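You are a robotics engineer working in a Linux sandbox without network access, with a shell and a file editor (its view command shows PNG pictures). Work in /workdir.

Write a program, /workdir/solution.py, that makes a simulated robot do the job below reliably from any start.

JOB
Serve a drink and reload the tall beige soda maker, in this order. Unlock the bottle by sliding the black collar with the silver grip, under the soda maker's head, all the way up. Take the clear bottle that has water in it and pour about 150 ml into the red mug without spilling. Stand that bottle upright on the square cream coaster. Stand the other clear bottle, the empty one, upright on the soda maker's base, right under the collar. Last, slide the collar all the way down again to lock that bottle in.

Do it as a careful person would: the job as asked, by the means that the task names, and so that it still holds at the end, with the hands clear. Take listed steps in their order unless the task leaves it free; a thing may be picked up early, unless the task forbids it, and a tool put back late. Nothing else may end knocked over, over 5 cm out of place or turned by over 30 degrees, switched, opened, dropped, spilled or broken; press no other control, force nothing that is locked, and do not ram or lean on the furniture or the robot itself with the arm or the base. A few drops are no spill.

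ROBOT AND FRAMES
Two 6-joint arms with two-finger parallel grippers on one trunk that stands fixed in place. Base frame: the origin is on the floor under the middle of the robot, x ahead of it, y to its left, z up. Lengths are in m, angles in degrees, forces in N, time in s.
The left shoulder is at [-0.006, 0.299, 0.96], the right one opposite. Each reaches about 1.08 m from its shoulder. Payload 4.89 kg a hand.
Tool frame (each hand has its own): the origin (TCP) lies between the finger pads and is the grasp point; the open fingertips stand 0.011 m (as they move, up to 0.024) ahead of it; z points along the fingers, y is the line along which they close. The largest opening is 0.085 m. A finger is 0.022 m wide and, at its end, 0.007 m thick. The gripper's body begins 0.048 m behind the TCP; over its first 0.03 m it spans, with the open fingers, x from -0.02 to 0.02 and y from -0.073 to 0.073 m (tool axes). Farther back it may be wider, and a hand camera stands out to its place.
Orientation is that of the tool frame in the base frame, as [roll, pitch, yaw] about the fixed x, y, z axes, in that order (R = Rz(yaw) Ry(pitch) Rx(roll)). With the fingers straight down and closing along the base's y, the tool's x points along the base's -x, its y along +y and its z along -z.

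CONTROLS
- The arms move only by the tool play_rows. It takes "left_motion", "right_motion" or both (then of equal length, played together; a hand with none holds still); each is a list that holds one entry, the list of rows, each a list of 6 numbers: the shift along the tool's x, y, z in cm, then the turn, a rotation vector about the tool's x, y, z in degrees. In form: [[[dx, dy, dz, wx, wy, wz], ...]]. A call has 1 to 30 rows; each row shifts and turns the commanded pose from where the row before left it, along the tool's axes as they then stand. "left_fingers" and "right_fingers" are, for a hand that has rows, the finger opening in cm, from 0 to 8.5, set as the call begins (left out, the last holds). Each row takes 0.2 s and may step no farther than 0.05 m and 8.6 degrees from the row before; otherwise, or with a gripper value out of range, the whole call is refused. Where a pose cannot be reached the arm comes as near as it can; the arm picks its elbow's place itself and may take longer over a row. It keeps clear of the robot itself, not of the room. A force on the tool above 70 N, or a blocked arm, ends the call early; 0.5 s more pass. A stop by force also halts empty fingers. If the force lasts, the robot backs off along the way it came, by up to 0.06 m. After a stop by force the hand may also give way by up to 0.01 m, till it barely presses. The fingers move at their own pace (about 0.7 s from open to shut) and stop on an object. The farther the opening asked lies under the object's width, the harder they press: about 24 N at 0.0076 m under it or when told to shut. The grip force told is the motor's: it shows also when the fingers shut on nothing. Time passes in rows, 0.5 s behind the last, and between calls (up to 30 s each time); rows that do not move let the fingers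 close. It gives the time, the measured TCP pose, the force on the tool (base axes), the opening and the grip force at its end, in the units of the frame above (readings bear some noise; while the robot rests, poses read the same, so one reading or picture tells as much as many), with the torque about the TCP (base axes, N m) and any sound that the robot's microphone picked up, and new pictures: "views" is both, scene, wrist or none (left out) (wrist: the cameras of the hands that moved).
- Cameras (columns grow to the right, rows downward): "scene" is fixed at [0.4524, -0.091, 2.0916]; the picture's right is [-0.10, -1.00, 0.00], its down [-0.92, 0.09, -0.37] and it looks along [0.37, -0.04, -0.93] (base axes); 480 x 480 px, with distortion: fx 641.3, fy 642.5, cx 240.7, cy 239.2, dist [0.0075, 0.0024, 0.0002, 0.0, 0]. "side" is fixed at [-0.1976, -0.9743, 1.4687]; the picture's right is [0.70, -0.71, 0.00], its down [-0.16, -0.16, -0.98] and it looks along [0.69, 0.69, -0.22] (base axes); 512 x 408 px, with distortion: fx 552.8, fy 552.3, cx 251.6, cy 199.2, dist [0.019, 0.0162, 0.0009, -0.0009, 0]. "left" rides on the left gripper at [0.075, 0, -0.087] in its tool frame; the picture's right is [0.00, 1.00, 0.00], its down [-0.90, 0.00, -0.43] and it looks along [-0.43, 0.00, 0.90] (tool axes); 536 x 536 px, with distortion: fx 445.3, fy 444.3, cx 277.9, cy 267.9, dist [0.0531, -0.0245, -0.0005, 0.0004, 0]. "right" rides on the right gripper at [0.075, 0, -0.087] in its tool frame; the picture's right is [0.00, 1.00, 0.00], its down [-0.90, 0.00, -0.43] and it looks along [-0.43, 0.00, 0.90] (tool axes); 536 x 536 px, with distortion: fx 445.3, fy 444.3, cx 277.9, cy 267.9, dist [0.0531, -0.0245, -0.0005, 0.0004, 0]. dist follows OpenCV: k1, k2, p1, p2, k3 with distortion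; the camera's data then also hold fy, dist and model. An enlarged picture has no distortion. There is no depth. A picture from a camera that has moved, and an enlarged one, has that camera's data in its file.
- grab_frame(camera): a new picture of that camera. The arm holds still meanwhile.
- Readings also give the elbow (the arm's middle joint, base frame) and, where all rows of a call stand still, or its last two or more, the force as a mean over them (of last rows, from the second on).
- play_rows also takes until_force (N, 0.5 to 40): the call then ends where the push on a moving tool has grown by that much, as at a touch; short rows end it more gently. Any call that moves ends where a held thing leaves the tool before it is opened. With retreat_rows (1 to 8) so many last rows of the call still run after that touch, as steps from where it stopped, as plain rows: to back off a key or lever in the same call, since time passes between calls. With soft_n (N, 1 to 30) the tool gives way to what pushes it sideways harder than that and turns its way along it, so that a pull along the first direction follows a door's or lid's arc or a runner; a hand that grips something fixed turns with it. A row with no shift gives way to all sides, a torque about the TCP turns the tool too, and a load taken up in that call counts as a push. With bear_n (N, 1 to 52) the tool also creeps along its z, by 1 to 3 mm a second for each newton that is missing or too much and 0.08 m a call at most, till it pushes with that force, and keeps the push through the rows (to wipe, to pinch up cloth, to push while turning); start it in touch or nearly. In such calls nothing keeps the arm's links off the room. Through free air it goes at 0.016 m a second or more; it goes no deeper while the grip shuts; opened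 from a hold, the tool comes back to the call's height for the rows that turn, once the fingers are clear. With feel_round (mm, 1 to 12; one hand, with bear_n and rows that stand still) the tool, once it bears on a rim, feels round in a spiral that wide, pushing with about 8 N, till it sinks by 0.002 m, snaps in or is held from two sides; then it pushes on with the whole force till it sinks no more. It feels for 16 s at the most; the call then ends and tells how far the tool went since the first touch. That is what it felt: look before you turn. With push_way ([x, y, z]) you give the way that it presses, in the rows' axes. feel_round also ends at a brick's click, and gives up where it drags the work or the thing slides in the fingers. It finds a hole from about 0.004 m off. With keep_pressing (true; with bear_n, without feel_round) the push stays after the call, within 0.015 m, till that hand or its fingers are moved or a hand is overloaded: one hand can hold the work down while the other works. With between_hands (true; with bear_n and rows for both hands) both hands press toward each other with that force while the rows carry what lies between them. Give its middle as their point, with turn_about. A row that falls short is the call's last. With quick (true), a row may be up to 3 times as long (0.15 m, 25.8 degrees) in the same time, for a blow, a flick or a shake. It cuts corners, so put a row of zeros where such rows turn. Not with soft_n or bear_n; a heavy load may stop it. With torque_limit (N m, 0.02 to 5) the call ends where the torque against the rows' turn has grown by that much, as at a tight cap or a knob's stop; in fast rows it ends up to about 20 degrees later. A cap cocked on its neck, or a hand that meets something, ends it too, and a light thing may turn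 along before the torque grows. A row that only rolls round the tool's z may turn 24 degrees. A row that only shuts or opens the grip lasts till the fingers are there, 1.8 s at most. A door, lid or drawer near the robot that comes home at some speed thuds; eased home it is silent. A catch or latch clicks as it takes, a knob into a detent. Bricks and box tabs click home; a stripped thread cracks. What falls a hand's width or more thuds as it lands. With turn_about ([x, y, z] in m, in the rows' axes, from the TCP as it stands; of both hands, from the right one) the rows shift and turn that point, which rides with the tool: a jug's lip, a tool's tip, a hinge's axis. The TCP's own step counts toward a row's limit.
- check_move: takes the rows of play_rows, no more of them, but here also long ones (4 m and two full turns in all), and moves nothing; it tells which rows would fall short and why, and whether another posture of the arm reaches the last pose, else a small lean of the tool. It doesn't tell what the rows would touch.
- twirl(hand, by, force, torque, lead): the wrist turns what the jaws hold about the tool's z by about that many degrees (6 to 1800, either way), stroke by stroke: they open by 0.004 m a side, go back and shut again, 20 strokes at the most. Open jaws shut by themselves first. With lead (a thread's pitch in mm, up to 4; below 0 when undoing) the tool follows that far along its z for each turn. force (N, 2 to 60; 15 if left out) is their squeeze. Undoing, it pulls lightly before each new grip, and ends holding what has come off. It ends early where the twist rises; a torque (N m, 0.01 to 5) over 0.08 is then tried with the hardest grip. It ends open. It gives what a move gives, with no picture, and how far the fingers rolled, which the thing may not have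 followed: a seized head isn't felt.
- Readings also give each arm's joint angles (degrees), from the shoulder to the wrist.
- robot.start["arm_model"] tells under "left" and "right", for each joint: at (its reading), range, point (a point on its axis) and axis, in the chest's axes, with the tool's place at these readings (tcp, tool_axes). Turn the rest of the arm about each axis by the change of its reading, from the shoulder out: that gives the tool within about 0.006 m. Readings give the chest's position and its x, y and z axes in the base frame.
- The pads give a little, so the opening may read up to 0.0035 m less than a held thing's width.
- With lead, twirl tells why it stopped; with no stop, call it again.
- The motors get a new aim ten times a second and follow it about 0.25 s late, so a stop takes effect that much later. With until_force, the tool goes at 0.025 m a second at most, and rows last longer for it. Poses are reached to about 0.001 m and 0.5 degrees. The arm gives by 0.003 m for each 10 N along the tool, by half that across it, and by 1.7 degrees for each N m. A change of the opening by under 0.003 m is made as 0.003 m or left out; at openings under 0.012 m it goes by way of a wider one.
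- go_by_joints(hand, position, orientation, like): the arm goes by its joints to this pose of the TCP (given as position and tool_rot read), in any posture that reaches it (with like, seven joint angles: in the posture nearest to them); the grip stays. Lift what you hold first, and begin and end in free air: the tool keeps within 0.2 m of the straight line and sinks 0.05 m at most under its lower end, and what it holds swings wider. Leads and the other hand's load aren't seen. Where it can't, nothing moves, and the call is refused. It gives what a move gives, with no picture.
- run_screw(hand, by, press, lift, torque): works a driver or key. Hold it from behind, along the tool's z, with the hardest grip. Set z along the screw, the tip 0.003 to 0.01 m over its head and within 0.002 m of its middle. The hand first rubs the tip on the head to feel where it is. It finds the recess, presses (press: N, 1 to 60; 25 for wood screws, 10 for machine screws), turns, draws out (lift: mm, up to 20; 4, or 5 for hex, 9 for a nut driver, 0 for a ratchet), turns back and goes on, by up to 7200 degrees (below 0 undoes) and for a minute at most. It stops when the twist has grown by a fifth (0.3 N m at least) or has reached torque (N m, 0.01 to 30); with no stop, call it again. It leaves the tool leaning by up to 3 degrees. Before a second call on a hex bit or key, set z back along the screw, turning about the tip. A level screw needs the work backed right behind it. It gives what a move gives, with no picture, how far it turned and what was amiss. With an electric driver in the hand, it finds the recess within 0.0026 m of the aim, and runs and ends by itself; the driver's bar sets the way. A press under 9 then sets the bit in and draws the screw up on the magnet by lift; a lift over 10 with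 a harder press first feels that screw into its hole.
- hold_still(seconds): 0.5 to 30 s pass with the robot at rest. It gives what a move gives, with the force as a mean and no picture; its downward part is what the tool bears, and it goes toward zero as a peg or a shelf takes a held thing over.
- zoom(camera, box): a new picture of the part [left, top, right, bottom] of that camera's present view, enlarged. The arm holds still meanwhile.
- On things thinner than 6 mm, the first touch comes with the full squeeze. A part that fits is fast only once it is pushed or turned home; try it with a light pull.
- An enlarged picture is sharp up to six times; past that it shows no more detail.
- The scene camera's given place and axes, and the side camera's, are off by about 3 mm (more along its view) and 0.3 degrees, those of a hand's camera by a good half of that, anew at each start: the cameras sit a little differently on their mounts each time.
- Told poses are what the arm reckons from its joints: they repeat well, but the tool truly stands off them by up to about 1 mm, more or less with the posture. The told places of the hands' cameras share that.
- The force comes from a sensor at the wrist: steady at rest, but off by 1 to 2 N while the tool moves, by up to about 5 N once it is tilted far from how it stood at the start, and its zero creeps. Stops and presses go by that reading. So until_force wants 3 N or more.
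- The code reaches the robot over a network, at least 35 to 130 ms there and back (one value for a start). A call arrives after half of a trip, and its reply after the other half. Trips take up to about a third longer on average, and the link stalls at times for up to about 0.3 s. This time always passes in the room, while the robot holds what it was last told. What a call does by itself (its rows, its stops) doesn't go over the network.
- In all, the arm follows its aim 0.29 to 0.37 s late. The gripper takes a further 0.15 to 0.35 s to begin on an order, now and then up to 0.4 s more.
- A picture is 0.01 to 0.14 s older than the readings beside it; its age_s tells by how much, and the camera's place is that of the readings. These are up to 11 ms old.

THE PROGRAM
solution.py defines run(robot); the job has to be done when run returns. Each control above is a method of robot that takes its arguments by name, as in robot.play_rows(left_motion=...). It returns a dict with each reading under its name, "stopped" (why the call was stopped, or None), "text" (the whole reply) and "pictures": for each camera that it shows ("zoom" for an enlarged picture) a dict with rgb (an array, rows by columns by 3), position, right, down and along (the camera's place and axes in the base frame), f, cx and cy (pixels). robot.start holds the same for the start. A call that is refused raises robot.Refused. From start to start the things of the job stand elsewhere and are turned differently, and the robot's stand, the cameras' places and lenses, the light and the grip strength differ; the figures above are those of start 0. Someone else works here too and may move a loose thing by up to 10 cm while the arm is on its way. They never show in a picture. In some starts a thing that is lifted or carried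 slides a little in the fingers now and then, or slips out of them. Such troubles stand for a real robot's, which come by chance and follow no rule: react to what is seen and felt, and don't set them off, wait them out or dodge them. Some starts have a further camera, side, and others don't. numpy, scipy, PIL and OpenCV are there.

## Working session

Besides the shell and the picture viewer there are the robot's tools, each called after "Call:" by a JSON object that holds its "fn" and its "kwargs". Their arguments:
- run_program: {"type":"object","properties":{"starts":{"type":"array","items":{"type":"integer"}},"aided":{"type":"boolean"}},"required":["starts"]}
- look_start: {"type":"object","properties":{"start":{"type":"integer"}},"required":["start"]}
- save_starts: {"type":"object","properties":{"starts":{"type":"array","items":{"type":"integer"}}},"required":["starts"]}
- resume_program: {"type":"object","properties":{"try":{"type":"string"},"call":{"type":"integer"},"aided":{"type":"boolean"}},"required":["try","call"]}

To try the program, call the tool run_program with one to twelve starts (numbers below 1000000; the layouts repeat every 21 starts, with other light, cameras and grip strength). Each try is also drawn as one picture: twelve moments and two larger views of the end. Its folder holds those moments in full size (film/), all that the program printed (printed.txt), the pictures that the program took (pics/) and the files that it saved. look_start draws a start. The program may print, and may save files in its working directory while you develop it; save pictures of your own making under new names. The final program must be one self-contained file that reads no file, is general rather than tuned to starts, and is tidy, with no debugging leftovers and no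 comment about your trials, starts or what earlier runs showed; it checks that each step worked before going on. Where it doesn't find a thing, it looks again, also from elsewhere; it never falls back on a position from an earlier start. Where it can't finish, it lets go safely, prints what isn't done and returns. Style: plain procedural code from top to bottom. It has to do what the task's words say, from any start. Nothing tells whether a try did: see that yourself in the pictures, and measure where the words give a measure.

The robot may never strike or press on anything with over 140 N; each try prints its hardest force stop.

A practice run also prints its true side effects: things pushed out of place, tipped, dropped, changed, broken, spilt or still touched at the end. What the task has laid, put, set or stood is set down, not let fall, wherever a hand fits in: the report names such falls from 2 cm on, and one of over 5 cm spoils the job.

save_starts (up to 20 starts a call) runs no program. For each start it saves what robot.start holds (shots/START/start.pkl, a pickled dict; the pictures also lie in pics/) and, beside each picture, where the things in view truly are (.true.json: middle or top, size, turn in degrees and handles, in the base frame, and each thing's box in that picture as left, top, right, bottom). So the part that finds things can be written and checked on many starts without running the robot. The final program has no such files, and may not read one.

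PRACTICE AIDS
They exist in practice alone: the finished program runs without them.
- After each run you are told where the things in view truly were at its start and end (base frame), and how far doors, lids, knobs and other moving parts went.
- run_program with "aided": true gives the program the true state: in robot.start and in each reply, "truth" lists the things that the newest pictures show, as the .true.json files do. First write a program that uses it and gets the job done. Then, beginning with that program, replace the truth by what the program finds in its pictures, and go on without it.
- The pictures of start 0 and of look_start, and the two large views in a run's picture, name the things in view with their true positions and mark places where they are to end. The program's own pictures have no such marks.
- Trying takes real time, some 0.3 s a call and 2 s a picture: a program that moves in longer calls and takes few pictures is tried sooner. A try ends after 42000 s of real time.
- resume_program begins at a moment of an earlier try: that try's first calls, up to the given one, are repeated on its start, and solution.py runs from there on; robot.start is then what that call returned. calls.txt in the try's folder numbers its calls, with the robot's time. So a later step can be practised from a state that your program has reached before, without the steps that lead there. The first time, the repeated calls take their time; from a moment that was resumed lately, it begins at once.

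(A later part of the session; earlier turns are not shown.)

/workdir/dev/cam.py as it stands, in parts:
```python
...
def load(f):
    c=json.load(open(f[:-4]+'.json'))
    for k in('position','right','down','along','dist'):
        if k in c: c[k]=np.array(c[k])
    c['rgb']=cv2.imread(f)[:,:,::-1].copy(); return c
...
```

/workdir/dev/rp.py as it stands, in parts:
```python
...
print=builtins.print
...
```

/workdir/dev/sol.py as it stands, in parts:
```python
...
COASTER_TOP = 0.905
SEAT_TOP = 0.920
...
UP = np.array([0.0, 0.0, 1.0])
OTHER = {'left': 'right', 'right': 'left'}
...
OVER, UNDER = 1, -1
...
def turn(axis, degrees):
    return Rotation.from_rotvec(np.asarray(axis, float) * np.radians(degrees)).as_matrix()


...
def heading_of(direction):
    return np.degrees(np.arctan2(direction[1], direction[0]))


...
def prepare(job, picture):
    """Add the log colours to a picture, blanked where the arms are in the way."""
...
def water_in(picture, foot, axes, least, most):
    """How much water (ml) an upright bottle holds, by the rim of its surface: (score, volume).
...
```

Call:
{"fn": "run_program", "kwargs": {"starts": [537,538,539,540,541,542,543,544,545,546,549,550]}}

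```text
start 537: the program ran to its end; ended at 368 s after 212 calls; force stops 0; side effects: none; picture: runs/028_start537/film.png
truly, at the start (base frame, m): bottle collar middle [0.971, 0.02, 1.159], slid to 0.046 (shut 0.0, open 0.046); soda bottle middle [0.988, 0.02, 1.031], turned 0.0 degrees; mug middle [0.79, -0.261, 0.942], turned -153.0 degrees; transfer coaster middle [0.717, 0.144, 0.902], turned -169.0 degrees; soda bottle middle [0.855, -0.056, 1.011], turned 78.0 degrees; soda maker seat top [0.988, 0.02, 0.921], turned -90.0 degrees
truly, at the end (base frame, m): bottle collar middle [0.971, 0.02, 1.159], slid to 0.046 (shut 0.0, open 0.046); soda bottle middle [0.717, 0.143, 1.016], turned 38.0 degrees; mug middle [0.79, -0.261, 0.942], turned -153.0 degrees; transfer coaster middle [0.717, 0.144, 0.902], turned -169.0 degrees; soda bottle middle [0.988, 0.021, 1.031], turned 86.0 degrees; soda maker seat top [0.988, 0.02, 0.921], turned -90.0 degrees
truly, parts that move: bottle collar slides from 0 (shut) to 46 (open) mm: 46 at the start, -0 to 46 on the way, 46 at the end; soda maker gas key slides from 0 (shut) to 8 (open) mm: -0 at the start, -0 to -0 on the way, -0 at the end; citrus press lever turns from 0 (shut) to 60 (open) degrees: -0 at the start, -0 to -0 on the way, -0 at the end; baking counter first fourth drawer slides from 0 (shut) to 432 (open) mm: 0 at the start, 0 to 0 on the way, 0 at the end; coffee mill crank turns from 0 (shut) to 360 (open) degrees: -0 at the start, -0 to -0 on the way, -0 at the end; baking counter first third drawer slides from 0 (shut) to 432 (open) mm: 0 at the start, 0 to 0 on the way, 0 at the end
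Done: about 147 ml served, and the soda maker is reloaded.

start 538: the program ran to its end; ended at 283 s after 150 calls; force stops 0; side effects: none; picture: runs/028_start538/film.png
truly, at the start (base frame, m): bottle collar middle [0.968, 0.105, 1.159], slid to 0.046 (shut 0.0, open 0.046); soda bottle middle [0.985, 0.105, 1.031], turned 0.0 degrees; mug middle [0.757, -0.296, 0.942], turned -66.0 degrees; transfer coaster middle [0.816, 0.142, 0.902], turned 52.0 degrees; soda bottle middle [0.906, -0.107, 1.011], turned 71.0 degrees; soda maker seat top [0.985, 0.105, 0.921], turned -90.0 degrees
truly, at the end (base frame, m): bottle collar middle [0.968, 0.105, 1.159], slid to 0.046 (shut 0.0, open 0.046); soda bottle middle [0.816, 0.143, 1.016], turned 0.0 degrees; mug middle [0.757, -0.296, 0.942], turned -66.0 degrees; transfer coaster middle [0.816, 0.142, 0.902], turned 52.0 degrees; soda bottle middle [0.983, 0.104, 1.031], turned 132.0 degrees; soda maker seat top [0.985, 0.105, 0.921], turned -90.0 degrees
truly, parts that move: bottle collar slides from 0 (shut) to 46 (open) mm: 46 at the start, -0 to 46 on the way, 46 at the end; soda maker gas key slides from 0 (shut) to 8 (open) mm: -0 at the start, -0 to -0 on the way, -0 at the end; coffee mill crank turns from 0 (shut) to 360 (open) degrees: -0 at the start, -0 to -0 on the way, -0 at the end; citrus press lever turns from 0 (shut) to 60 (open) degrees: -0 at the start, -0 to -0 on the way, -0 at the end; baking counter first fourth drawer slides from 0 (shut) to 432 (open) mm: 0 at the start, 0 to 0 on the way, 0 at the end; baking counter first third drawer slides from 0 (shut) to 432 (open) mm: 0 at the start, 0 to 0 on the way, 0 at the end
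Done: about 140 ml served, and the soda maker is reloaded.

start 539: the program ran to its end; ended at 330 s after 171 calls; force stops 0; side effects: none; picture: runs/028_start539/film.png
truly, at the start (base frame, m): bottle collar middle [0.968, 0.159, 1.159], slid to 0.046 (shut 0.0, open 0.046); soda bottle middle [0.985, 0.159, 1.031], turned 0.0 degrees; mug middle [0.676, -0.178, 0.942], turned 156.0 degrees; transfer coaster middle [0.702, 0.072, 0.902], turned 136.0 degrees; soda bottle middle [0.849, 0.057, 1.011], turned -38.0 degrees; soda maker seat top [0.985, 0.159, 0.921], turned -90.0 degrees
truly, at the end (base frame, m): bottle collar middle [0.968, 0.159, 1.159], slid to 0.046 (shut 0.0, open 0.046); soda bottle middle [0.703, 0.071, 1.016], turned 33.0 degrees; mug middle [0.676, -0.178, 0.942], turned 156.0 degrees; transfer coaster middle [0.702, 0.072, 0.902], turned 136.0 degrees; soda bottle middle [0.984, 0.157, 1.031], turned 30.0 degrees; soda maker seat top [0.985, 0.159, 0.921], turned -90.0 degrees
truly, parts that move: bottle collar slides from 0 (shut) to 46 (open) mm: 46 at the start, -0 to 46 on the way, 46 at the end; soda maker gas key slides from 0 (shut) to 8 (open) mm: -0 at the start, -0 to -0 on the way, -0 at the end; citrus press lever turns from 0 (shut) to 60 (open) degrees: -0 at the start, -0 to -0 on the way, -0 at the end; coffee mill crank turns from 0 (shut) to 360 (open) degrees: -0 at the start, -0 to -0 on the way, -0 at the end; baking counter first fourth drawer slides from 0 (shut) to 432 (open) mm: 0 at the start, 0 to 0 on the way, 0 at the end
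Done: about 154 ml served, and the soda maker is reloaded.

start 540: the program ran to its end; ended at 381 s after 218 calls; force stops 0; side effects: none; picture: runs/028_start540/film.png
truly, at the start (base frame, m): bottle collar middle [0.968, 0.151, 1.159], slid to 0.046 (shut 0.0, open 0.046); soda bottle middle [0.985, 0.151, 1.031], turned 0.0 degrees; mug middle [0.699, 0.017, 0.942], turned -172.0 degrees; transfer coaster middle [0.705, 0.153, 0.902], turned -122.0 degrees; soda bottle middle [0.922, -0.03, 1.011], turned 106.0 degrees; soda maker seat top [0.985, 0.151, 0.921], turned -90.0 degrees
truly, at the end (base frame, m): bottle collar middle [0.968, 0.151, 1.159], slid to 0.046 (shut 0.0, open 0.046); soda bottle middle [0.714, 0.152, 1.016], turned 0.0 degrees; mug middle [0.699, 0.017, 0.942], turned -172.0 degrees; transfer coaster middle [0.705, 0.153, 0.902], turned -122.0 degrees; soda bottle middle [0.985, 0.15, 1.031], turned 145.0 degrees; soda maker seat top [0.985, 0.151, 0.921], turned -90.0 degrees
truly, parts that move: bottle collar slides from 0 (shut) to 46 (open) mm: 46 at the start, -0 to 46 on the way, 46 at the end; soda maker gas key slides from 0 (shut) to 8 (open) mm: -0 at the start, -0 to -0 on the way, -0 at the end; citrus press lever turns from 0 (shut) to 60 (open) degrees: -0 at the start, -0 to -0 on the way, -0 at the end; baking counter first fourth drawer slides from 0 (shut) to 432 (open) mm: 0 at the start, 0 to 0 on the way, 0 at the end; coffee mill crank turns from 0 (shut) to 360 (open) degrees: -0 at the start, -0 to -0 on the way, -0 at the end; baking counter first third drawer slides from 0 (shut) to 432 (open) mm: 0 at the start, 0 to 0 on the way, 0 at the end
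Done: about 158 ml served, and the soda maker is reloaded.

start 541: the program ran to its end; ended at 363 s after 191 calls; force stops 0; side effects: none; picture: runs/028_start541/film.png
truly, at the start (base frame, m): bottle collar middle [0.925, 0.02, 1.159], slid to 0.046 (shut 0.0, open 0.046); soda bottle middle [0.942, 0.02, 1.031], turned 0.0 degrees; mug middle [0.689, -0.223, 0.942], turned -69.0 degrees; transfer coaster middle [0.749, -0.078, 0.902], turned 16.0 degrees; soda bottle middle [0.94, -0.136, 1.011], turned -55.0 degrees; soda maker seat top [0.942, 0.02, 0.921], turned -90.0 degrees
truly, at the end (base frame, m): bottle collar middle [0.925, 0.02, 1.159], slid to 0.046 (shut 0.0, open 0.046); soda bottle middle [0.751, -0.078, 1.016], turned -22.0 degrees; mug middle [0.689, -0.223, 0.942], turned -69.0 degrees; transfer coaster middle [0.749, -0.078, 0.902], turned 16.0 degrees; soda bottle middle [0.942, 0.019, 1.031], turned -18.0 degrees; soda maker seat top [0.942, 0.02, 0.921], turned -90.0 degrees
truly, parts that move: bottle collar slides from 0 (shut) to 46 (open) mm: 46 at the start, -0 to 46 on the way, 46 at the end; soda maker gas key slides from 0 (shut) to 8 (open) mm: -0 at the start, -0 to -0 on the way, -0 at the end; citrus press lever turns from 0 (shut) to 60 (open) degrees: -0 at the start, -0 to -0 on the way, -0 at the end; baking counter first fourth drawer slides from 0 (shut) to 432 (open) mm: 0 at the start, 0 to 0 on the way, 0 at the end; coffee mill crank turns from 0 (shut) to 360 (open) degrees: -0 at the start, -0 to -0 on the way, -0 at the end; baking counter first third drawer slides from 0 (shut) to 432 (open) mm: 0 at the start, 0 to 0 on the way, 0 at the end
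Done: about 152 ml served, and the soda maker is reloaded.

start 542: the program ran to its end; ended at 310 s after 176 calls; force stops 0; side effects: none; picture: runs/028_start542/film.png
truly, at the start (base frame, m): bottle collar middle [0.912, 0.07, 1.159], slid to 0.046 (shut 0.0, open 0.046); soda bottle middle [0.929, 0.07, 1.031], turned 0.0 degrees; mug middle [0.789, -0.201, 0.942], turned -106.0 degrees; transfer coaster middle [0.774, 0.087, 0.902], turned -142.0 degrees; soda bottle middle [0.823, -0.064, 1.011], turned -76.0 degrees; soda maker seat top [0.929, 0.07, 0.921], turned -90.0 degrees
truly, at the end (base frame, m): bottle collar middle [0.912, 0.07, 1.159], slid to 0.046 (shut 0.0, open 0.046); soda bottle middle [0.773, 0.086, 1.016], turned 15.0 degrees; mug middle [0.789, -0.201, 0.942], turned -106.0 degrees; transfer coaster middle [0.774, 0.087, 0.902], turned -142.0 degrees; soda bottle middle [0.928, 0.072, 1.031], turned -31.0 degrees; soda maker seat top [0.929, 0.07, 0.921], turned -90.0 degrees
truly, parts that move: bottle collar slides from 0 (shut) to 46 (open) mm: 46 at the start, -0 to 46 on the way, 46 at the end; soda maker gas key slides from 0 (shut) to 8 (open) mm: -0 at the start, -0 to -0 on the way, -0 at the end; citrus press lever turns from 0 (shut) to 60 (open) degrees: -0 at the start, -0 to -0 on the way, -0 at the end; baking counter first fourth drawer slides from 0 (shut) to 432 (open) mm: 0 at the start, 0 to 0 on the way, 0 at the end; coffee mill crank turns from 0 (shut) to 360 (open) degrees: -0 at the start, -0 to -0 on the way, -0 at the end
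Done: about 141 ml served, and the soda maker is reloaded.

start 543: the program ran to its end; ended at 361 s after 207 calls; force stops 0; side effects: none; picture: runs/028_start543/film.png
truly, at the start (base frame, m): bottle collar middle [0.901, 0.07, 1.159], slid to 0.046 (shut 0.0, open 0.046); soda bottle middle [0.918, 0.07, 1.031], turned 0.0 degrees; mug middle [0.679, -0.258, 0.942], turned 7.0 degrees; transfer coaster middle [0.806, -0.082, 0.902], turned -123.0 degrees; soda bottle middle [0.964, -0.1, 1.011], turned -174.0 degrees; soda maker seat top [0.918, 0.07, 0.921], turned -90.0 degrees
truly, at the end (base frame, m): bottle collar middle [0.901, 0.07, 1.159], slid to 0.046 (shut 0.0, open 0.046); soda bottle middle [0.81, -0.084, 1.016], turned -36.0 degrees; mug middle [0.679, -0.258, 0.942], turned 7.0 degrees; transfer coaster middle [0.806, -0.082, 0.902], turned -123.0 degrees; soda bottle middle [0.918, 0.069, 1.031], turned 178.0 degrees; soda maker seat top [0.918, 0.07, 0.921], turned -90.0 degrees
truly, parts that move: bottle collar slides from 0 (shut) to 46 (open) mm: 46 at the start, -0 to 46 on the way, 46 at the end; soda maker gas key slides from 0 (shut) to 8 (open) mm: -0 at the start, -0 to -0 on the way, -0 at the end; citrus press lever turns from 0 (shut) to 60 (open) degrees: -0 at the start, -0 to -0 on the way, -0 at the end; baking counter first fourth drawer slides from 0 (shut) to 432 (open) mm: 0 at the start, 0 to 0 on the way, 0 at the end; coffee mill crank turns from 0 (shut) to 360 (open) degrees: -0 at the start, -0 to -0 on the way, -0 at the end; baking counter first third drawer slides from 0 (shut) to 432 (open) mm: 0 at the start, 0 to 0 on the way, 0 at the end
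Done: about 133 ml served, and the soda maker is reloaded.

start 544: the program ran to its end; ended at 318 s after 176 calls; force stops 0; side effects: none; picture: runs/028_start544/film.png
truly, at the start (base frame, m): bottle collar middle [0.968, 0.007, 1.159], slid to 0.046 (shut 0.0, open 0.046); soda bottle middle [0.985, 0.007, 1.031], turned 0.0 degrees; mug middle [0.789, -0.284, 0.942], turned 154.0 degrees; transfer coaster middle [0.841, 0.069, 0.902], turned 4.0 degrees; soda bottle middle [0.985, -0.118, 1.011], turned 0.0 degrees; soda maker seat top [0.985, 0.007, 0.921], turned -90.0 degrees
truly, at the end (base frame, m): bottle collar middle [0.968, 0.007, 1.159], slid to 0.046 (shut 0.0, open 0.046); soda bottle middle [0.845, 0.07, 1.016], turned 24.0 degrees; mug middle [0.789, -0.284, 0.942], turned 154.0 degrees; transfer coaster middle [0.841, 0.069, 0.902], turned 4.0 degrees; soda bottle middle [0.983, 0.006, 1.031], turned 61.0 degrees; soda maker seat top [0.985, 0.007, 0.921], turned -90.0 degrees
truly, parts that move: bottle collar slides from 0 (shut) to 46 (open) mm: 46 at the start, -0 to 46 on the way, 46 at the end; soda maker gas key slides from 0 (shut) to 8 (open) mm: -0 at the start, -0 to -0 on the way, -0 at the end; citrus press lever turns from 0 (shut) to 60 (open) degrees: -0 at the start, -0 to -0 on the way, -0 at the end; baking counter first fourth drawer slides from 0 (shut) to 432 (open) mm: 0 at the start, 0 to 0 on the way, 0 at the end; coffee mill crank turns from 0 (shut) to 360 (open) degrees: -0 at the start, -0 to -0 on the way, -0 at the end; baking counter first third drawer slides from 0 (shut) to 432 (open) mm: 0 at the start, 0 to 0 on the way, 0 at the end; milk frother key slides from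 0 (shut) to 3 (open) mm: -0 at the start, -0 to -0 on the way, -0 at the end
Done: about 150 ml served, and the soda maker is reloaded.

start 545: the program ran to its end; ended at 330 s after 184 calls; force stops 0; side effects: none; picture: runs/028_start545/film.png
truly, at the start (base frame, m): bottle collar middle [0.913, 0.02, 1.159], slid to 0.046 (shut 0.0, open 0.046); soda bottle middle [0.93, 0.02, 1.031], turned 0.0 degrees; mug middle [0.761, -0.442, 0.942], turned -40.0 degrees; transfer coaster middle [0.68, -0.089, 0.902], turned -71.0 degrees; soda bottle middle [0.865, -0.11, 1.011], turned -19.0 degrees; soda maker seat top [0.93, 0.02, 0.921], turned -90.0 degrees
truly, at the end (base frame, m): bottle collar middle [0.913, 0.02, 1.159], slid to 0.046 (shut 0.0, open 0.046); soda bottle middle [0.68, -0.088, 1.016], turned 3.0 degrees; mug middle [0.761, -0.441, 0.942], turned -40.0 degrees; transfer coaster middle [0.68, -0.089, 0.902], turned -71.0 degrees; soda bottle middle [0.93, 0.02, 1.031], turned 25.0 degrees; soda maker seat top [0.93, 0.02, 0.921], turned -90.0 degrees
truly, parts that move: bottle collar slides from 0 (shut) to 46 (open) mm: 46 at the start, -0 to 46 on the way, 46 at the end; soda maker gas key slides from 0 (shut) to 8 (open) mm: -0 at the start, -0 to -0 on the way, -0 at the end; citrus press lever turns from 0 (shut) to 60 (open) degrees: -0 at the start, -0 to -0 on the way, -0 at the end; baking counter first fourth drawer slides from 0 (shut) to 432 (open) mm: 0 at the start, 0 to 0 on the way, 0 at the end; coffee mill crank turns from 0 (shut) to 360 (open) degrees: -0 at the start, -0 to -0 on the way, -0 at the end; baking counter first third drawer slides from 0 (shut) to 432 (open) mm: 0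 at the start, 0 to 0 on the way, 0 at the end; milk frother key slides from 0 (shut) to 3 (open) mm: -0 at the start, -0 to -0 on the way, -0 at the end
Done: about 146 ml served, and the soda maker is reloaded.

start 546: the program ran to its end; ended at 297 s after 160 calls; force stops 0; side effects: none; picture: runs/028_start546/film.png
truly, at the start (base frame, m): bottle collar middle [0.968, -0.024, 1.159], slid to 0.046 (shut 0.0, open 0.046); soda bottle middle [0.985, -0.024, 1.031], turned 0.0 degrees; mug middle [0.797, -0.325, 0.942], turned -32.0 degrees; transfer coaster middle [0.96, 0.119, 0.902], turned 42.0 degrees; soda bottle middle [1.035, -0.158, 1.011], turned -170.0 degrees; soda maker seat top [0.985, -0.024, 0.921], turned -90.0 degrees
truly, at the end (base frame, m): bottle collar middle [0.968, -0.024, 1.159], slid to 0.046 (shut 0.0, open 0.046); soda bottle middle [0.96, 0.118, 1.016], turned 22.0 degrees; mug middle [0.797, -0.325, 0.942], turned -32.0 degrees; transfer coaster middle [0.96, 0.119, 0.902], turned 42.0 degrees; soda bottle middle [0.984, -0.024, 1.031], turned -140.0 degrees; soda maker seat top [0.985, -0.024, 0.921], turned -90.0 degrees
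truly, parts that move: bottle collar slides from 0 (shut) to 46 (open) mm: 46 at the start, -0 to 46 on the way, 46 at the end; soda maker gas key slides from 0 (shut) to 8 (open) mm: -0 at the start, -0 to -0 on the way, -0 at the end; citrus press lever turns from 0 (shut) to 60 (open) degrees: -0 at the start, -0 to -0 on the way, -0 at the end; baking counter first fourth drawer slides from 0 (shut) to 432 (open) mm: 0 at the start, 0 to 0 on the way, 0 at the end; coffee mill crank turns from 0 (shut) to 360 (open) degrees: -0 at the start, -0 to -0 on the way, -0 at the end; baking counter first third drawer slides from 0 (shut) to 432 (open) mm: 0 at the start, 0 to 0 on the way, 0 at the end; milk frother key slides from 0 (shut) to 3 (open) mm: -0 at the start, -0 to -0 on the way, -0 at the end
Done: about 143 ml served, and the soda maker is reloaded.

start 549: the program ran to its end; ended at 367 s after 207 calls; force stops 0; side effects: none; picture: runs/028_start549/film.png
truly, at the start (base frame, m): bottle collar middle [1.018, 0.07, 1.159], slid to 0.046 (shut 0.0, open 0.046); soda bottle middle [1.035, 0.07, 1.031], turned 0.0 degrees; mug middle [0.802, -0.242, 0.942], turned 99.0 degrees; transfer coaster middle [0.723, 0.13, 0.902], turned 57.0 degrees; soda bottle middle [0.896, -0.035, 1.011], turned -92.0 degrees; soda maker seat top [1.035, 0.07, 0.921], turned -90.0 degrees
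truly, at the end (base frame, m): bottle collar middle [1.019, 0.07, 1.159], slid to 0.046 (shut 0.0, open 0.046); soda bottle middle [0.721, 0.13, 1.016], turned 35.0 degrees; mug middle [0.802, -0.242, 0.942], turned 99.0 degrees; transfer coaster middle [0.723, 0.13, 0.902], turned 57.0 degrees; soda bottle middle [1.035, 0.07, 1.031], turned -45.0 degrees; soda maker seat top [1.035, 0.07, 0.921], turned -90.0 degrees
truly, parts that move: bottle collar slides from 0 (shut) to 46 (open) mm: 46 at the start, -0 to 46 on the way, 46 at the end; soda maker gas key slides from 0 (shut) to 8 (open) mm: -0 at the start, -0 to -0 on the way, -0 at the end; citrus press lever turns from 0 (shut) to 60 (open) degrees: -0 at the start, -0 to -0 on the way, -0 at the end; coffee mill crank turns from 0 (shut) to 360 (open) degrees: -0 at the start, -0 to -0 on the way, -0 at the end; baking counter first fourth drawer slides from 0 (shut) to 432 (open) mm: 0 at the start, 0 to 0 on the way, 0 at the end; milk frother key slides from 0 (shut) to 3 (open) mm: -0 at the start, -0 to -0 on the way, -0 at the end
Done: about 135 ml served, and the soda maker is reloaded.

start 550: the program ran to its end; ended at 303 s after 176 calls; force stops 0; side effects: none; picture: runs/028_start550/film.png
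truly, at the start (base frame, m): bottle collar middle [0.968, 0.091, 1.159], slid to 0.046 (shut 0.0, open 0.046); soda bottle middle [0.985, 0.091, 1.031], turned 0.0 degrees; mug middle [0.765, -0.267, 0.942], turned -16.0 degrees; transfer coaster middle [0.807, 0.102, 0.902], turned -160.0 degrees; soda bottle middle [1.026, -0.031, 1.011], turned 169.0 degrees; soda maker seat top [0.985, 0.091, 0.921], turned -90.0 degrees
truly, at the end (base frame, m): bottle collar middle [0.968, 0.091, 1.159], slid to 0.046 (shut 0.0, open 0.046); soda bottle middle [0.806, 0.102, 1.016], turned 9.0 degrees; mug middle [0.765, -0.267, 0.942], turned -16.0 degrees; transfer coaster middle [0.807, 0.102, 0.902], turned -160.0 degrees; soda bottle middle [0.984, 0.093, 1.031], turned -145.0 degrees; soda maker seat top [0.985, 0.091, 0.921], turned -90.0 degrees
truly, parts that move: bottle collar slides from 0 (shut) to 46 (open) mm: 46 at the start, -0 to 46 on the way, 46 at the end; soda maker gas key slides from 0 (shut) to 8 (open) mm: -0 at the start, -0 to -0 on the way, -0 at the end; coffee mill crank turns from 0 (shut) to 360 (open) degrees: -0 at the start, -0 to -0 on the way, -0 at the end; citrus press lever turns from 0 (shut) to 60 (open) degrees: -0 at the start, -0 to -0 on the way, -0 at the end; baking counter first fourth drawer slides from 0 (shut) to 432 (open) mm: 0 at the start, 0 to 0 on the way, 0 at the end; baking counter first third drawer slides from 0 (shut) to 432 (open) mm: 0 at the start, 0 to 0 on the way, 0 at the end
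Done: about 160 ml served, and the soda maker is reloaded.
```

```bash
cd /workdir/dev && cmp ../runs/028_start537/solution.py ../solution.py && echo "same solution" && cp ../solution.py final_v3.py; grep -l Trouble ../runs/028_*/printed.txt; (timeout 560 python t47.py 028_start53{7,8,9} 028_start54{0,1,2} > a.txt 2>&1 &  timeout 560 python t47.py 028_start54{3,4,5,6,9} 028_start550 > b.txt 2>&1; wait); cat a.txt b.txt
```

```text
same solution
028_start537 Done: about 147 ml served, and the soda maker is reloaded.
   weighings [2, 2]
   061_left [0.988 0.022 1.031] water 429 score 0.45 foot 20.8
   065_left [0.909 0.083 1.059] water 429 score 0.43 foot 48.9
   070_left [ 0.689 -0.06   1.069] water 431 score 0.32 foot 59.2
   073_left [ 0.689 -0.06   1.069] water 431 score 0.33 foot 59.1
   078_left [ 0.69  -0.06   1.011] water 429 score 0.41 foot 0.9
   099_right [ 0.69  -0.06   1.011] water 427 score 0.32 foot 1.0
   103_right [ 0.691 -0.059  1.069] water 427 score 0.30 foot 59.3
   106_right [ 0.767 -0.164  1.123] water 424 score 0.28 foot 112.9
   114_right [ 0.767 -0.163  1.123] water 424 score 0.27 foot 112.7
   126_right [ 0.768 -0.163  1.124] water 322 score 0.21 foot 113.6
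   130_right [ 0.768 -0.163  1.124] water 325 score 0.22 foot 113.8
   148_right [ 0.767 -0.163  1.124] water 277 score 0.23 foot 113.9
   154_right [0.715 0.143 1.076] water 282 score 0.22 foot 65.8
   158_right [0.637 0.003 1.175] water 279 score 0.22 foot 164.9
   162_right [0.715 0.143 1.076] water 288 score 0.23 foot 65.9
   167_right [0.716 0.143 1.016] water 282 score 0.24 foot 6.1
028_start538 Done: about 140 ml served, and the soda maker is reloaded.
   weighings [5]
   066_left [0.979 0.106 1.03 ] water 479 score 0.49 foot 20.0
   070_left [0.88  0.107 1.059] water 481 score 0.36 foot 48.9
   075_left [ 0.761 -0.182  1.123] water 479 score 0.53 foot 113.1
   078_left [ 0.761 -0.182  1.123] water 479 score 0.52 foot 113.2
   093_left [ 0.759 -0.182  1.122] water 336 score 0.31 foot 112.2
   097_left [0.81  0.143 1.072] water 345 score 0.29 foot 61.8
   100_left [0.81  0.143 1.072] water 345 score 0.30 foot 61.8
   105_left [0.809 0.144 1.015] water 338 score 0.31 foot 5.3
028_start539 Done: about 154 ml served, and the soda maker is reloaded.
   weighings [4, 2]
   065_left [0.985 0.159 1.031] water 404 score 0.39 foot 20.8
   069_left [0.898 0.21  1.059] water 402 score 0.35 foot 49.1
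   075_left [ 0.618 -0.243  1.123] water 400 score 0.35 foot 112.7
   078_left [ 0.618 -0.244  1.123] water 400 score 0.37 foot 112.8
   092_left [ 0.617 -0.244  1.124] water 275 score 0.26 foot 114.0
   094_left [ 0.618 -0.245  1.122] water 272 score 0.26 foot 112.5
   107_left [ 0.618 -0.243  1.123] water 241 score 0.28 foot 112.6
   111_left [0.703 0.07  1.073] water 241 score 0.26 foot 62.8
   115_left [0.703 0.07  1.073] water 241 score 0.26 foot 62.8
   119_left [0.702 0.07  1.017] water 243 score 0.30 foot 6.7
028_start540 Done: about 158 ml served, and the soda maker is reloaded.
   weighings [10, 10]
   064_left [0.986 0.15  1.03 ] water 522 score 0.36 foot 20.5
   068_left [0.886 0.15  1.059] water 517 score 0.28 foot 48.8
   074_left [ 0.718 -0.08   1.122] water 527 score 0.30 foot 112.0
   077_left [ 0.718 -0.08   1.122] water 522 score 0.31 foot 112.0
   098_left [ 0.719 -0.079  1.123] water 377 score 0.26 foot 113.2
   104_left [0.707 0.15  1.075] water 359 score 0.25 foot 64.5
   107_left [0.707 0.15  1.075] water 359 score 0.26 foot 64.6
   112_left [0.707 0.151 1.024] water 361 score 0.29 foot 13.9
   115_left [0.707 0.152 1.082] water 363 score 0.26 foot 71.6
   121_left [ 0.718 -0.08   1.132] water 347 score 0.28 foot 122.1
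   124_left [ 0.718 -0.08   1.132] water 350 score 0.28 foot 122.1
   143_left [ 0.718 -0.08   1.135] water 318 score 0.24 foot 124.9
   149_left [0.707 0.151 1.086] water 275 score 0.28 foot 75.8
   152_left [0.707 0.151 1.086] water 275 score 0.27 foot 75.8
   156_left [0.708 0.152 1.036] water 272 score 0.26 foot 26.0
028_start541 Done: about 152 ml served, and the soda maker is reloaded.
   weighings [9, 2]
   064_left [0.94  0.018 1.031] water 545 score 0.42 foot 20.5
   068_left [0.841 0.032 1.058] water 542 score 0.42 foot 48.1
   073_left [ 0.601 -0.256  1.122] water 545 score 0.49 foot 112.4
   076_left [ 0.601 -0.255  1.122] water 545 score 0.48 foot 112.4
   096_left [ 0.601 -0.256  1.123] water 418 score 0.36 foot 113.3
   098_left [ 0.601 -0.256  1.123] water 420 score 0.35 foot 113.2
   111_left [ 0.6   -0.255  1.123] water 395 score 0.30 foot 112.6
   116_left [ 0.75  -0.079  1.074] water 395 score 0.35 foot 63.5
   120_left [0.669 0.06  1.174] water 395 score 0.34 foot 164.4
   125_left [ 0.749 -0.08   1.073] water 395 score 0.37 foot 63.1
   130_left [ 0.749 -0.079  1.016] water 393 score 0.36 foot 5.5
028_start542 Done: about 141 ml served, and the soda maker is reloaded.
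   weighings [7, 3]
   070_left [0.925 0.071 1.031] water 472 score 0.45 foot 20.7
   074_left [0.827 0.097 1.058] water 472 score 0.36 foot 48.2
   079_left [ 0.697 -0.208  1.121] water 472 score 0.43 foot 110.9
   082_left [ 0.697 -0.208  1.121] water 472 score 0.44 foot 110.9
   100_left [ 0.696 -0.208  1.122] water 350 score 0.30 foot 112.2
   102_left [ 0.696 -0.208  1.122] water 347 score 0.32 foot 112.3
   116_left [ 0.696 -0.208  1.121] water 331 score 0.29 foot 111.4
   121_left [0.773 0.085 1.073] water 334 score 0.24 foot 62.8
   124_left [0.773 0.085 1.073] water 336 score 0.24 foot 62.8
   128_left [0.769 0.086 1.016] water 329 score 0.30 foot 5.8
028_start543 Done: about 133 ml served, and the soda maker is reloaded.
   weighings [7, 2]
   098_right [0.915 0.066 1.031] water 517 score 0.42 foot 20.8
   102_right [0.828 0.017 1.059] water 515 score 0.44 foot 48.8
   106_right [ 0.607 -0.175  1.125] water 508 score 0.30 foot 114.6
   114_right [ 0.607 -0.175  1.125] water 502 score 0.33 foot 114.8
   131_right [ 0.609 -0.176  1.126] water 368 score 0.33 foot 116.1
   135_right [ 0.609 -0.176  1.126] water 368 score 0.33 foot 116.3
   153_right [ 0.608 -0.176  1.127] water 282 score 0.25 foot 116.7
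   158_right [ 0.803 -0.084  1.077] water 270 score 0.30 foot 67.5
   160_right [ 0.803 -0.084  1.077] water 270 score 0.30 foot 67.5
   165_right [ 0.802 -0.085  1.041] water 277 score 0.28 foot 31.0
   170_right [ 0.722 -0.084  1.041] water 495 score 0.14 foot 31.2
028_start544 Done: about 150 ml served, and the soda maker is reloaded.
   weighings [10, 2]
   068_left [0.986 0.009 1.03 ] water 418 score 0.33 foot 19.6
   072_left [0.894 0.047 1.059] water 415 score 0.33 foot 48.7
   077_left [ 0.725 -0.339  1.124] water 415 score 0.35 foot 113.6
   080_left [ 0.724 -0.339  1.123] water 415 score 0.35 foot 113.5
   101_left [ 0.724 -0.339  1.123] water 288 score 0.28 foot 112.5
   103_left [ 0.724 -0.34   1.123] water 284 score 0.28 foot 112.7
   116_left [ 0.724 -0.339  1.123] water 272 score 0.25 foot 112.7
   121_left [0.844 0.069 1.074] water 272 score 0.24 foot 64.4
   124_left [0.844 0.069 1.074] water 272 score 0.24 foot 64.4
   128_left [0.843 0.069 1.015] water 272 score 0.27 foot 5.1
028_start545 Done: about 146 ml served, and the soda maker is reloaded.
   weighings [9, 2]
   065_right [0.927 0.021 1.031] water 468 score 0.39 foot 20.9
   069_right [0.827 0.034 1.058] water 463 score 0.34 foot 48.2
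   075_right [ 0.745 -0.333  1.123] water 461 score 0.42 foot 113.5
   077_right [ 0.745 -0.333  1.124] water 461 score 0.41 foot 113.6
   097_right [ 0.744 -0.332  1.123] water 322 score 0.33 foot 113.1
   101_right [ 0.678 -0.09   1.075] water 322 score 0.28 foot 65.1
   103_right [ 0.678 -0.09   1.075] water 331 score 0.28 foot 65.0
   108_right [ 0.677 -0.088  1.017] water 322 score 0.31 foot 6.6
   111_right [ 0.678 -0.089  1.076] water 322 score 0.29 foot 65.6
   116_right [ 0.743 -0.332  1.125] water 322 score 0.33 foot 115.1
   118_right [ 0.743 -0.332  1.125] water 325 score 0.33 foot 115.1
   129_right [ 0.742 -0.331  1.125] water 309 score 0.34 foot 114.5
   133_right [ 0.678 -0.089  1.076] water 311 score 0.28 foot 65.6
   135_right [ 0.678 -0.089  1.076] water 311 score 0.29 foot 65.5
   139_right [ 0.678 -0.088  1.017] water 307 score 0.30 foot 7.1
   161_left [ 0.864 -0.107  1.069] water 672 score 0.15 foot 58.7
028_start546 Done: about 143 ml served, and the soda maker is reloaded.
   weighings [2, 3]
   060_left [ 0.982 -0.026  1.03 ] water 479 score 0.46 foot 20.4
   064_left [0.89  0.012 1.059] water 483 score 0.32 foot 48.7
   068_left [ 0.817 -0.225  1.122] water 481 score 0.38 foot 111.9
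   071_left [ 0.817 -0.225  1.122] water 481 score 0.36 foot 111.8
   083_left [ 0.817 -0.225  1.123] water 375 score 0.30 foot 113.0
   085_left [ 0.817 -0.226  1.123] water 375 score 0.30 foot 113.0
   100_left [ 0.816 -0.226  1.122] water 334 score 0.30 foot 112.2
   105_left [0.956 0.117 1.074] water 334 score 0.23 foot 64.4
   108_left [0.956 0.117 1.074] water 334 score 0.24 foot 64.3
   113_left [0.957 0.116 1.015] water 331 score 0.26 foot 5.4
028_start549 Done: about 135 ml served, and the soda maker is reloaded.
   weighings [10]
   101_left [ 0.689 -0.08   1.011] water 531 score 0.39 foot 0.6
   105_left [ 0.689 -0.08   1.068] water 531 score 0.38 foot 58.3
   110_left [ 0.723 -0.308  1.123] water 524 score 0.29 foot 113.2
   113_left [ 0.723 -0.308  1.123] water 529 score 0.27 foot 113.1
   132_left [ 0.723 -0.307  1.123] water 356 score 0.28 foot 113.0
   137_left [0.723 0.129 1.075] water 334 score 0.29 foot 65.1
   140_left [0.723 0.129 1.075] water 334 score 0.29 foot 65.1
   145_left [0.722 0.129 1.029] water 334 score 0.28 foot 19.4
028_start550 Done: about 160 ml served, and the soda maker is reloaded.
   weighings [3, 2, 2]
   067_left [0.981 0.095 1.03 ] water 449 score 0.37 foot 20.4
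   071_left [0.884 0.12  1.059] water 452 score 0.32 foot 48.6
   075_left [ 0.741 -0.162  1.121] water 445 score 0.39 foot 111.2
   078_left [ 0.741 -0.162  1.121] water 436 score 0.40 foot 111.2
   091_left [ 0.743 -0.162  1.126] water 329 score 0.27 foot 115.7
   093_left [ 0.742 -0.162  1.126] water 329 score 0.27 foot 116.0
   107_left [ 0.742 -0.161  1.126] water 295 score 0.26 foot 115.5
   109_left [ 0.742 -0.162  1.126] water 288 score 0.29 foot 116.1
   122_left [ 0.743 -0.162  1.125] water 272 score 0.27 foot 115.2
   125_left [0.8   0.104 1.077] water 277 score 0.25 foot 66.6
   128_left [0.8   0.104 1.077] water 279 score 0.25 foot 66.6
   132_left [0.8   0.103 1.018] water 275 score 0.30 foot 8.4
```

View /workdir/runs/028_start540/film.png

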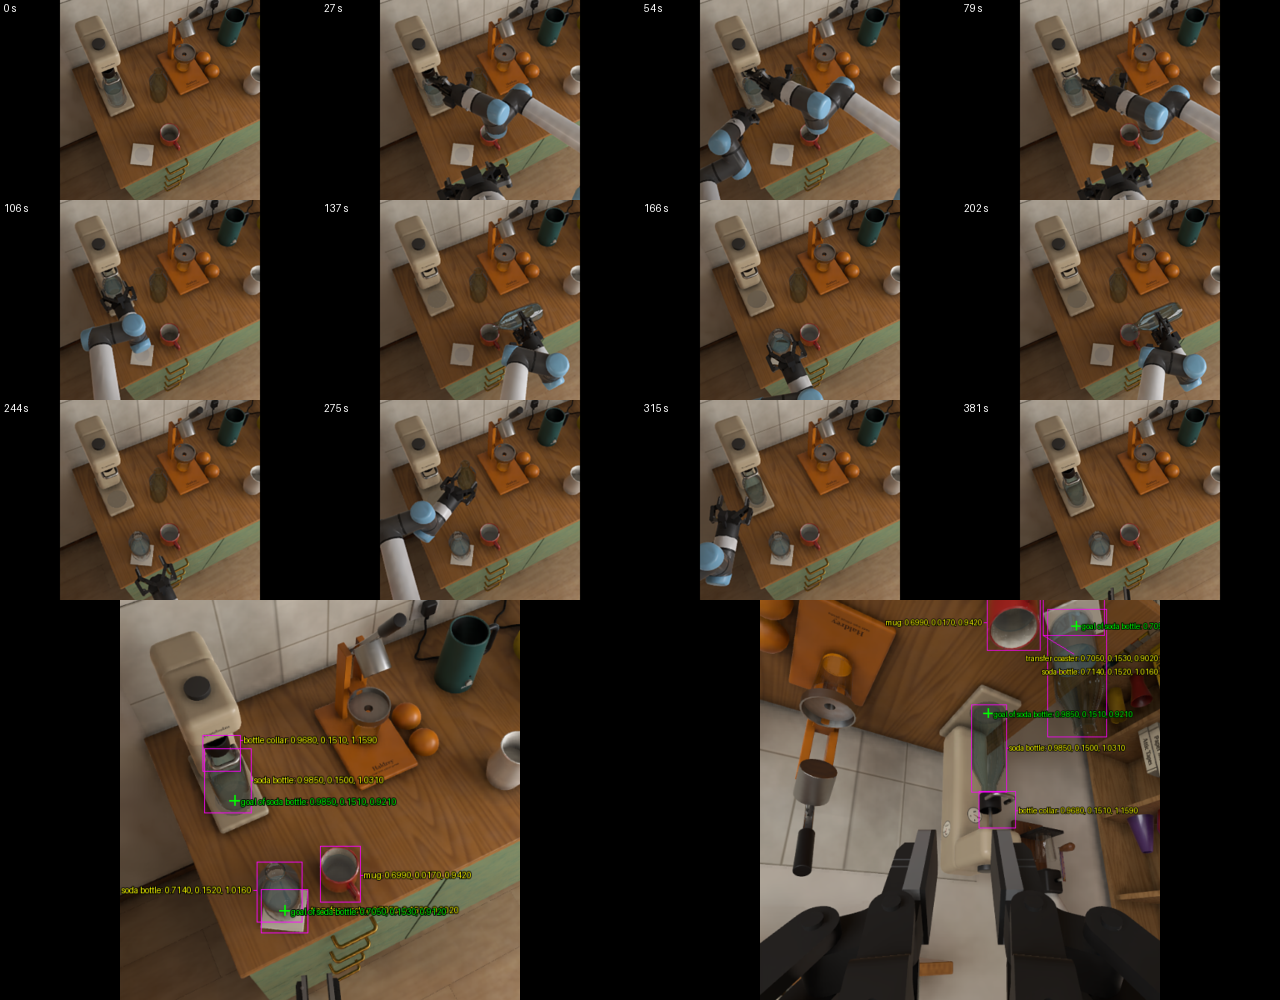

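```bash
cd /workdir/dev && cat > t48.py <<'EOF'
from rp import *
T={537:((0.988,0.02),(0.717,0.143)),538:((0.985,0.105),(0.816,0.143)),539:((0.985,0.159),(0.703,0.071)),540:((0.985,0.151),(0.714,0.152)),
541:((0.942,0.02),(0.751,-0.078)),542:((0.929,0.07),(0.773,0.086)),543:((0.918,0.07),(0.81,-0.084)),544:((0.985,0.007),(0.845,0.07)),
545:((0.93,0.02),(0.68,-0.088)),546:((0.985,-0.024),(0.96,0.118)),549:((1.035,0.07),(0.721,0.13)),550:((0.985,0.091),(0.806,0.102))}
for st in map(int,sys.argv[1:]):
    run='028_start%d'%st; print(run, open('/workdir/runs/%s/printed.txt'%run).read().strip().split('\n')[-1][:25])
    for f in sorted(glob.glob('/workdir/runs/%s/pics/*.png'%run))[5:]:
        hand=f.split('_')[-1][:-4]
        if hand not in OTHER: continue
        p=load(f);C=np.c_[p['right'],p['down'],p['along']];R=C@np.linalg.inv(np.array([[0,1,0],[-.9026,0,-.4305],[-.4305,0,.9026]]).T)
        tcp=p['position']-R@[0.075,0,-0.087]
        for tag,foot in (('before',np.r_[T[st][0],SEAT_TOP]),('after',np.r_[T[st][1],COASTER_TOP])):
            d=R.T@(foot+0.11*UP-tcp)
            if not(0.06<d[2]<0.11 and abs(d[1])<0.015 and abs(d[0])<0.045): continue
            job={'pose':{hand:(tcp,R),OTHER[hand]:(np.array([0.3,-0.5 if hand=='left' else 0.5,1.5]),R)},'opening':{hand:0.085,OTHER[hand]:0.085},'wrist':{hand:OVER,OTHER[hand]:UNDER}}
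            sc,v=water_in(prepare(job,p),foot,turn(UP,heading_of(R[:,2])),150,660)
            print('  ',tag,f.split('/')[-1][:-4],d.round(3),'water %.0f score %.2f'%(v,sc))
EOF
(timeout 560 python t48.py 537 538 539 540 541 542 > a.txt 2>&1 &  timeout 560 python t48.py 543 544 545 546 549 550 > b.txt 2>&1; wait); cat a.txt b.txt
```

```text
028_start537 Done: about 147 ml served
   before 054_left [-0.     0.002  0.083] water 436 score 0.64
   before 065_left [-0.029  0.002  0.1  ] water 270 score 0.12
   after 172_right [-0.001  0.     0.08 ] water 279 score 0.58
   before 193_right [-0.022 -0.001  0.106] water 200 score 0.08
   before 197_right [-0.022 -0.001  0.106] water 193 score 0.08
   before 205_right [-0.035 -0.002  0.074] water 157 score 0.09
028_start538 Done: about 140 ml served
   before 058_left [-0.001  0.002  0.081] water 481 score 0.52
   before 070_left [-0.029  0.002  0.105] water 334 score 0.13
   after 108_left [-0.     0.001  0.087] water 345 score 0.52
   before 129_right [-0.023 -0.001  0.108] water 592 score 0.08
   before 133_right [-0.023 -0.001  0.108] water 592 score 0.09
   before 142_right [-0.037  0.     0.077] water 499 score 0.09
028_start539 Done: about 154 ml served
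   before 058_left [-0.001  0.001  0.084] water 406 score 0.52
   before 069_left [-0.029  0.     0.101] water 254 score 0.11
   after 123_left [-0.002 -0.     0.08 ] water 250 score 0.52
   before 145_left [-0.024  0.002  0.109] water 635 score 0.05
   before 149_left [-0.024  0.001  0.109] water 635 score 0.05
   before 157_left [-0.037  0.003  0.076] water 229 score 0.07
028_start540 Done: about 158 ml served
   before 057_left [-0.     0.001  0.076] water 524 score 0.49
   before 068_left [-0.029 -0.001  0.099] water 429 score 0.11
   after 160_left [-0.022 -0.     0.086] water 359 score 0.56
   before 183_left [-0.029  0.002  0.098] water 649 score 0.09
   before 187_left [-0.029  0.002  0.098] water 647 score 0.09
   before 196_left [-0.     0.003  0.077] water 175 score 0.13
028_start541 Done: about 152 ml served
   before 057_left [0.001 0.    0.078] water 549 score 0.50
   before 068_left [-0.028 -0.001  0.102] water 463 score 0.12
   after 134_left [-0.001 -0.001  0.081] water 393 score 0.53
   before 168_left [-0.008  0.001  0.085] water 252 score 0.10
028_start542 Done: about 141 ml served
   before 063_left [-0.002 -0.001  0.081] water 477 score 0.52
   before 074_left [-0.028 -0.001  0.105] water 316 score 0.13
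   after 132_left [-0.001 -0.     0.083] water 331 score 0.49
   before 155_right [-0.023  0.001  0.107] water 259 score 0.08
   before 159_right [-0.023  0.001  0.107] water 665 score 0.09
   before 168_right [-0.036  0.     0.076] water 567 score 0.13
028_start543 Done: about 133 ml served
   before 092_right [-0.002 -0.001  0.085] water 520 score 0.51
   before 102_right [-0.029 -0.     0.104] water 400 score 0.13
   after 170_right [-0.026 -0.     0.088] water 386 score 0.64
   before 190_left [-0.027 -0.     0.103] water 164 score 0.06
   before 194_left [-0.028 -0.     0.103] water 170 score 0.06
   before 202_left [ 0.    -0.002  0.083] water 166 score 0.15
028_start544 Done: about 150 ml served
   before 061_left [-0.001  0.004  0.073] water 413 score 0.58
   before 072_left [-0.029  0.002  0.099] water 214 score 0.13
   after 132_left [-0.    -0.002  0.082] water 268 score 0.59
   before 155_right [-0.021 -0.001  0.104] water 320 score 0.07
   before 159_right [-0.021 -0.001  0.104] water 327 score 0.06
   before 168_right [-0.035 -0.002  0.074] water 250 score 0.07
028_start545 Done: about 146 ml served
   before 058_right [-0.001  0.001  0.084] water 470 score 0.47
   before 069_right [-0.028  0.001  0.104] water 295 score 0.12
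   after 144_right [-0.002 -0.001  0.082] water 316 score 0.58
   before 165_left [-0.028 -0.     0.105] water 168 score 0.06
   before 169_left [-0.028 -0.     0.105] water 161 score 0.07
   before 177_left [-0.     0.001  0.083] water 159 score 0.17
028_start546 Done: about 143 ml served
   before 053_left [ 0.    -0.002  0.081] water 483 score 0.49
   before 064_left [-0.029 -0.004  0.102] water 363 score 0.13
   after 116_left [-0.001 -0.002  0.083] water 334 score 0.55
   before 139_right [-0.021  0.001  0.104] water 311 score 0.05
   before 143_right [-0.021  0.001  0.103] water 293 score 0.05
   before 151_right [-0.036 -0.     0.074] water 161 score 0.07
028_start549 Done: about 135 ml served
   before 060_left [-0.034 -0.001  0.069] water 150 score 0.08
   before 070_left [-0.019  0.     0.101] water 633 score 0.03
   after 149_left [-0.014 -0.001  0.079] water 395 score 0.61
   before 171_left [-0.021 -0.001  0.102] water 320 score 0.08
   before 175_left [-0.021 -0.001  0.102] water 511 score 0.08
   before 184_left [-0.035 -0.002  0.072] water 257 score 0.10
028_start550 Done: about 160 ml served
   before 060_left [-0.002  0.001  0.089] water 452 score 0.48
   before 071_left [-0.029  0.002  0.105] water 293 score 0.14
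   after 136_left [-0.003  0.001  0.086] water 288 score 0.60
   before 156_right [-0.023 -0.004  0.109] water 592 score 0.11
   before 160_right [-0.023 -0.004  0.109] water 690 score 0.11
   before 169_right [-0.036 -0.002  0.076] water 502 score 0.08
```

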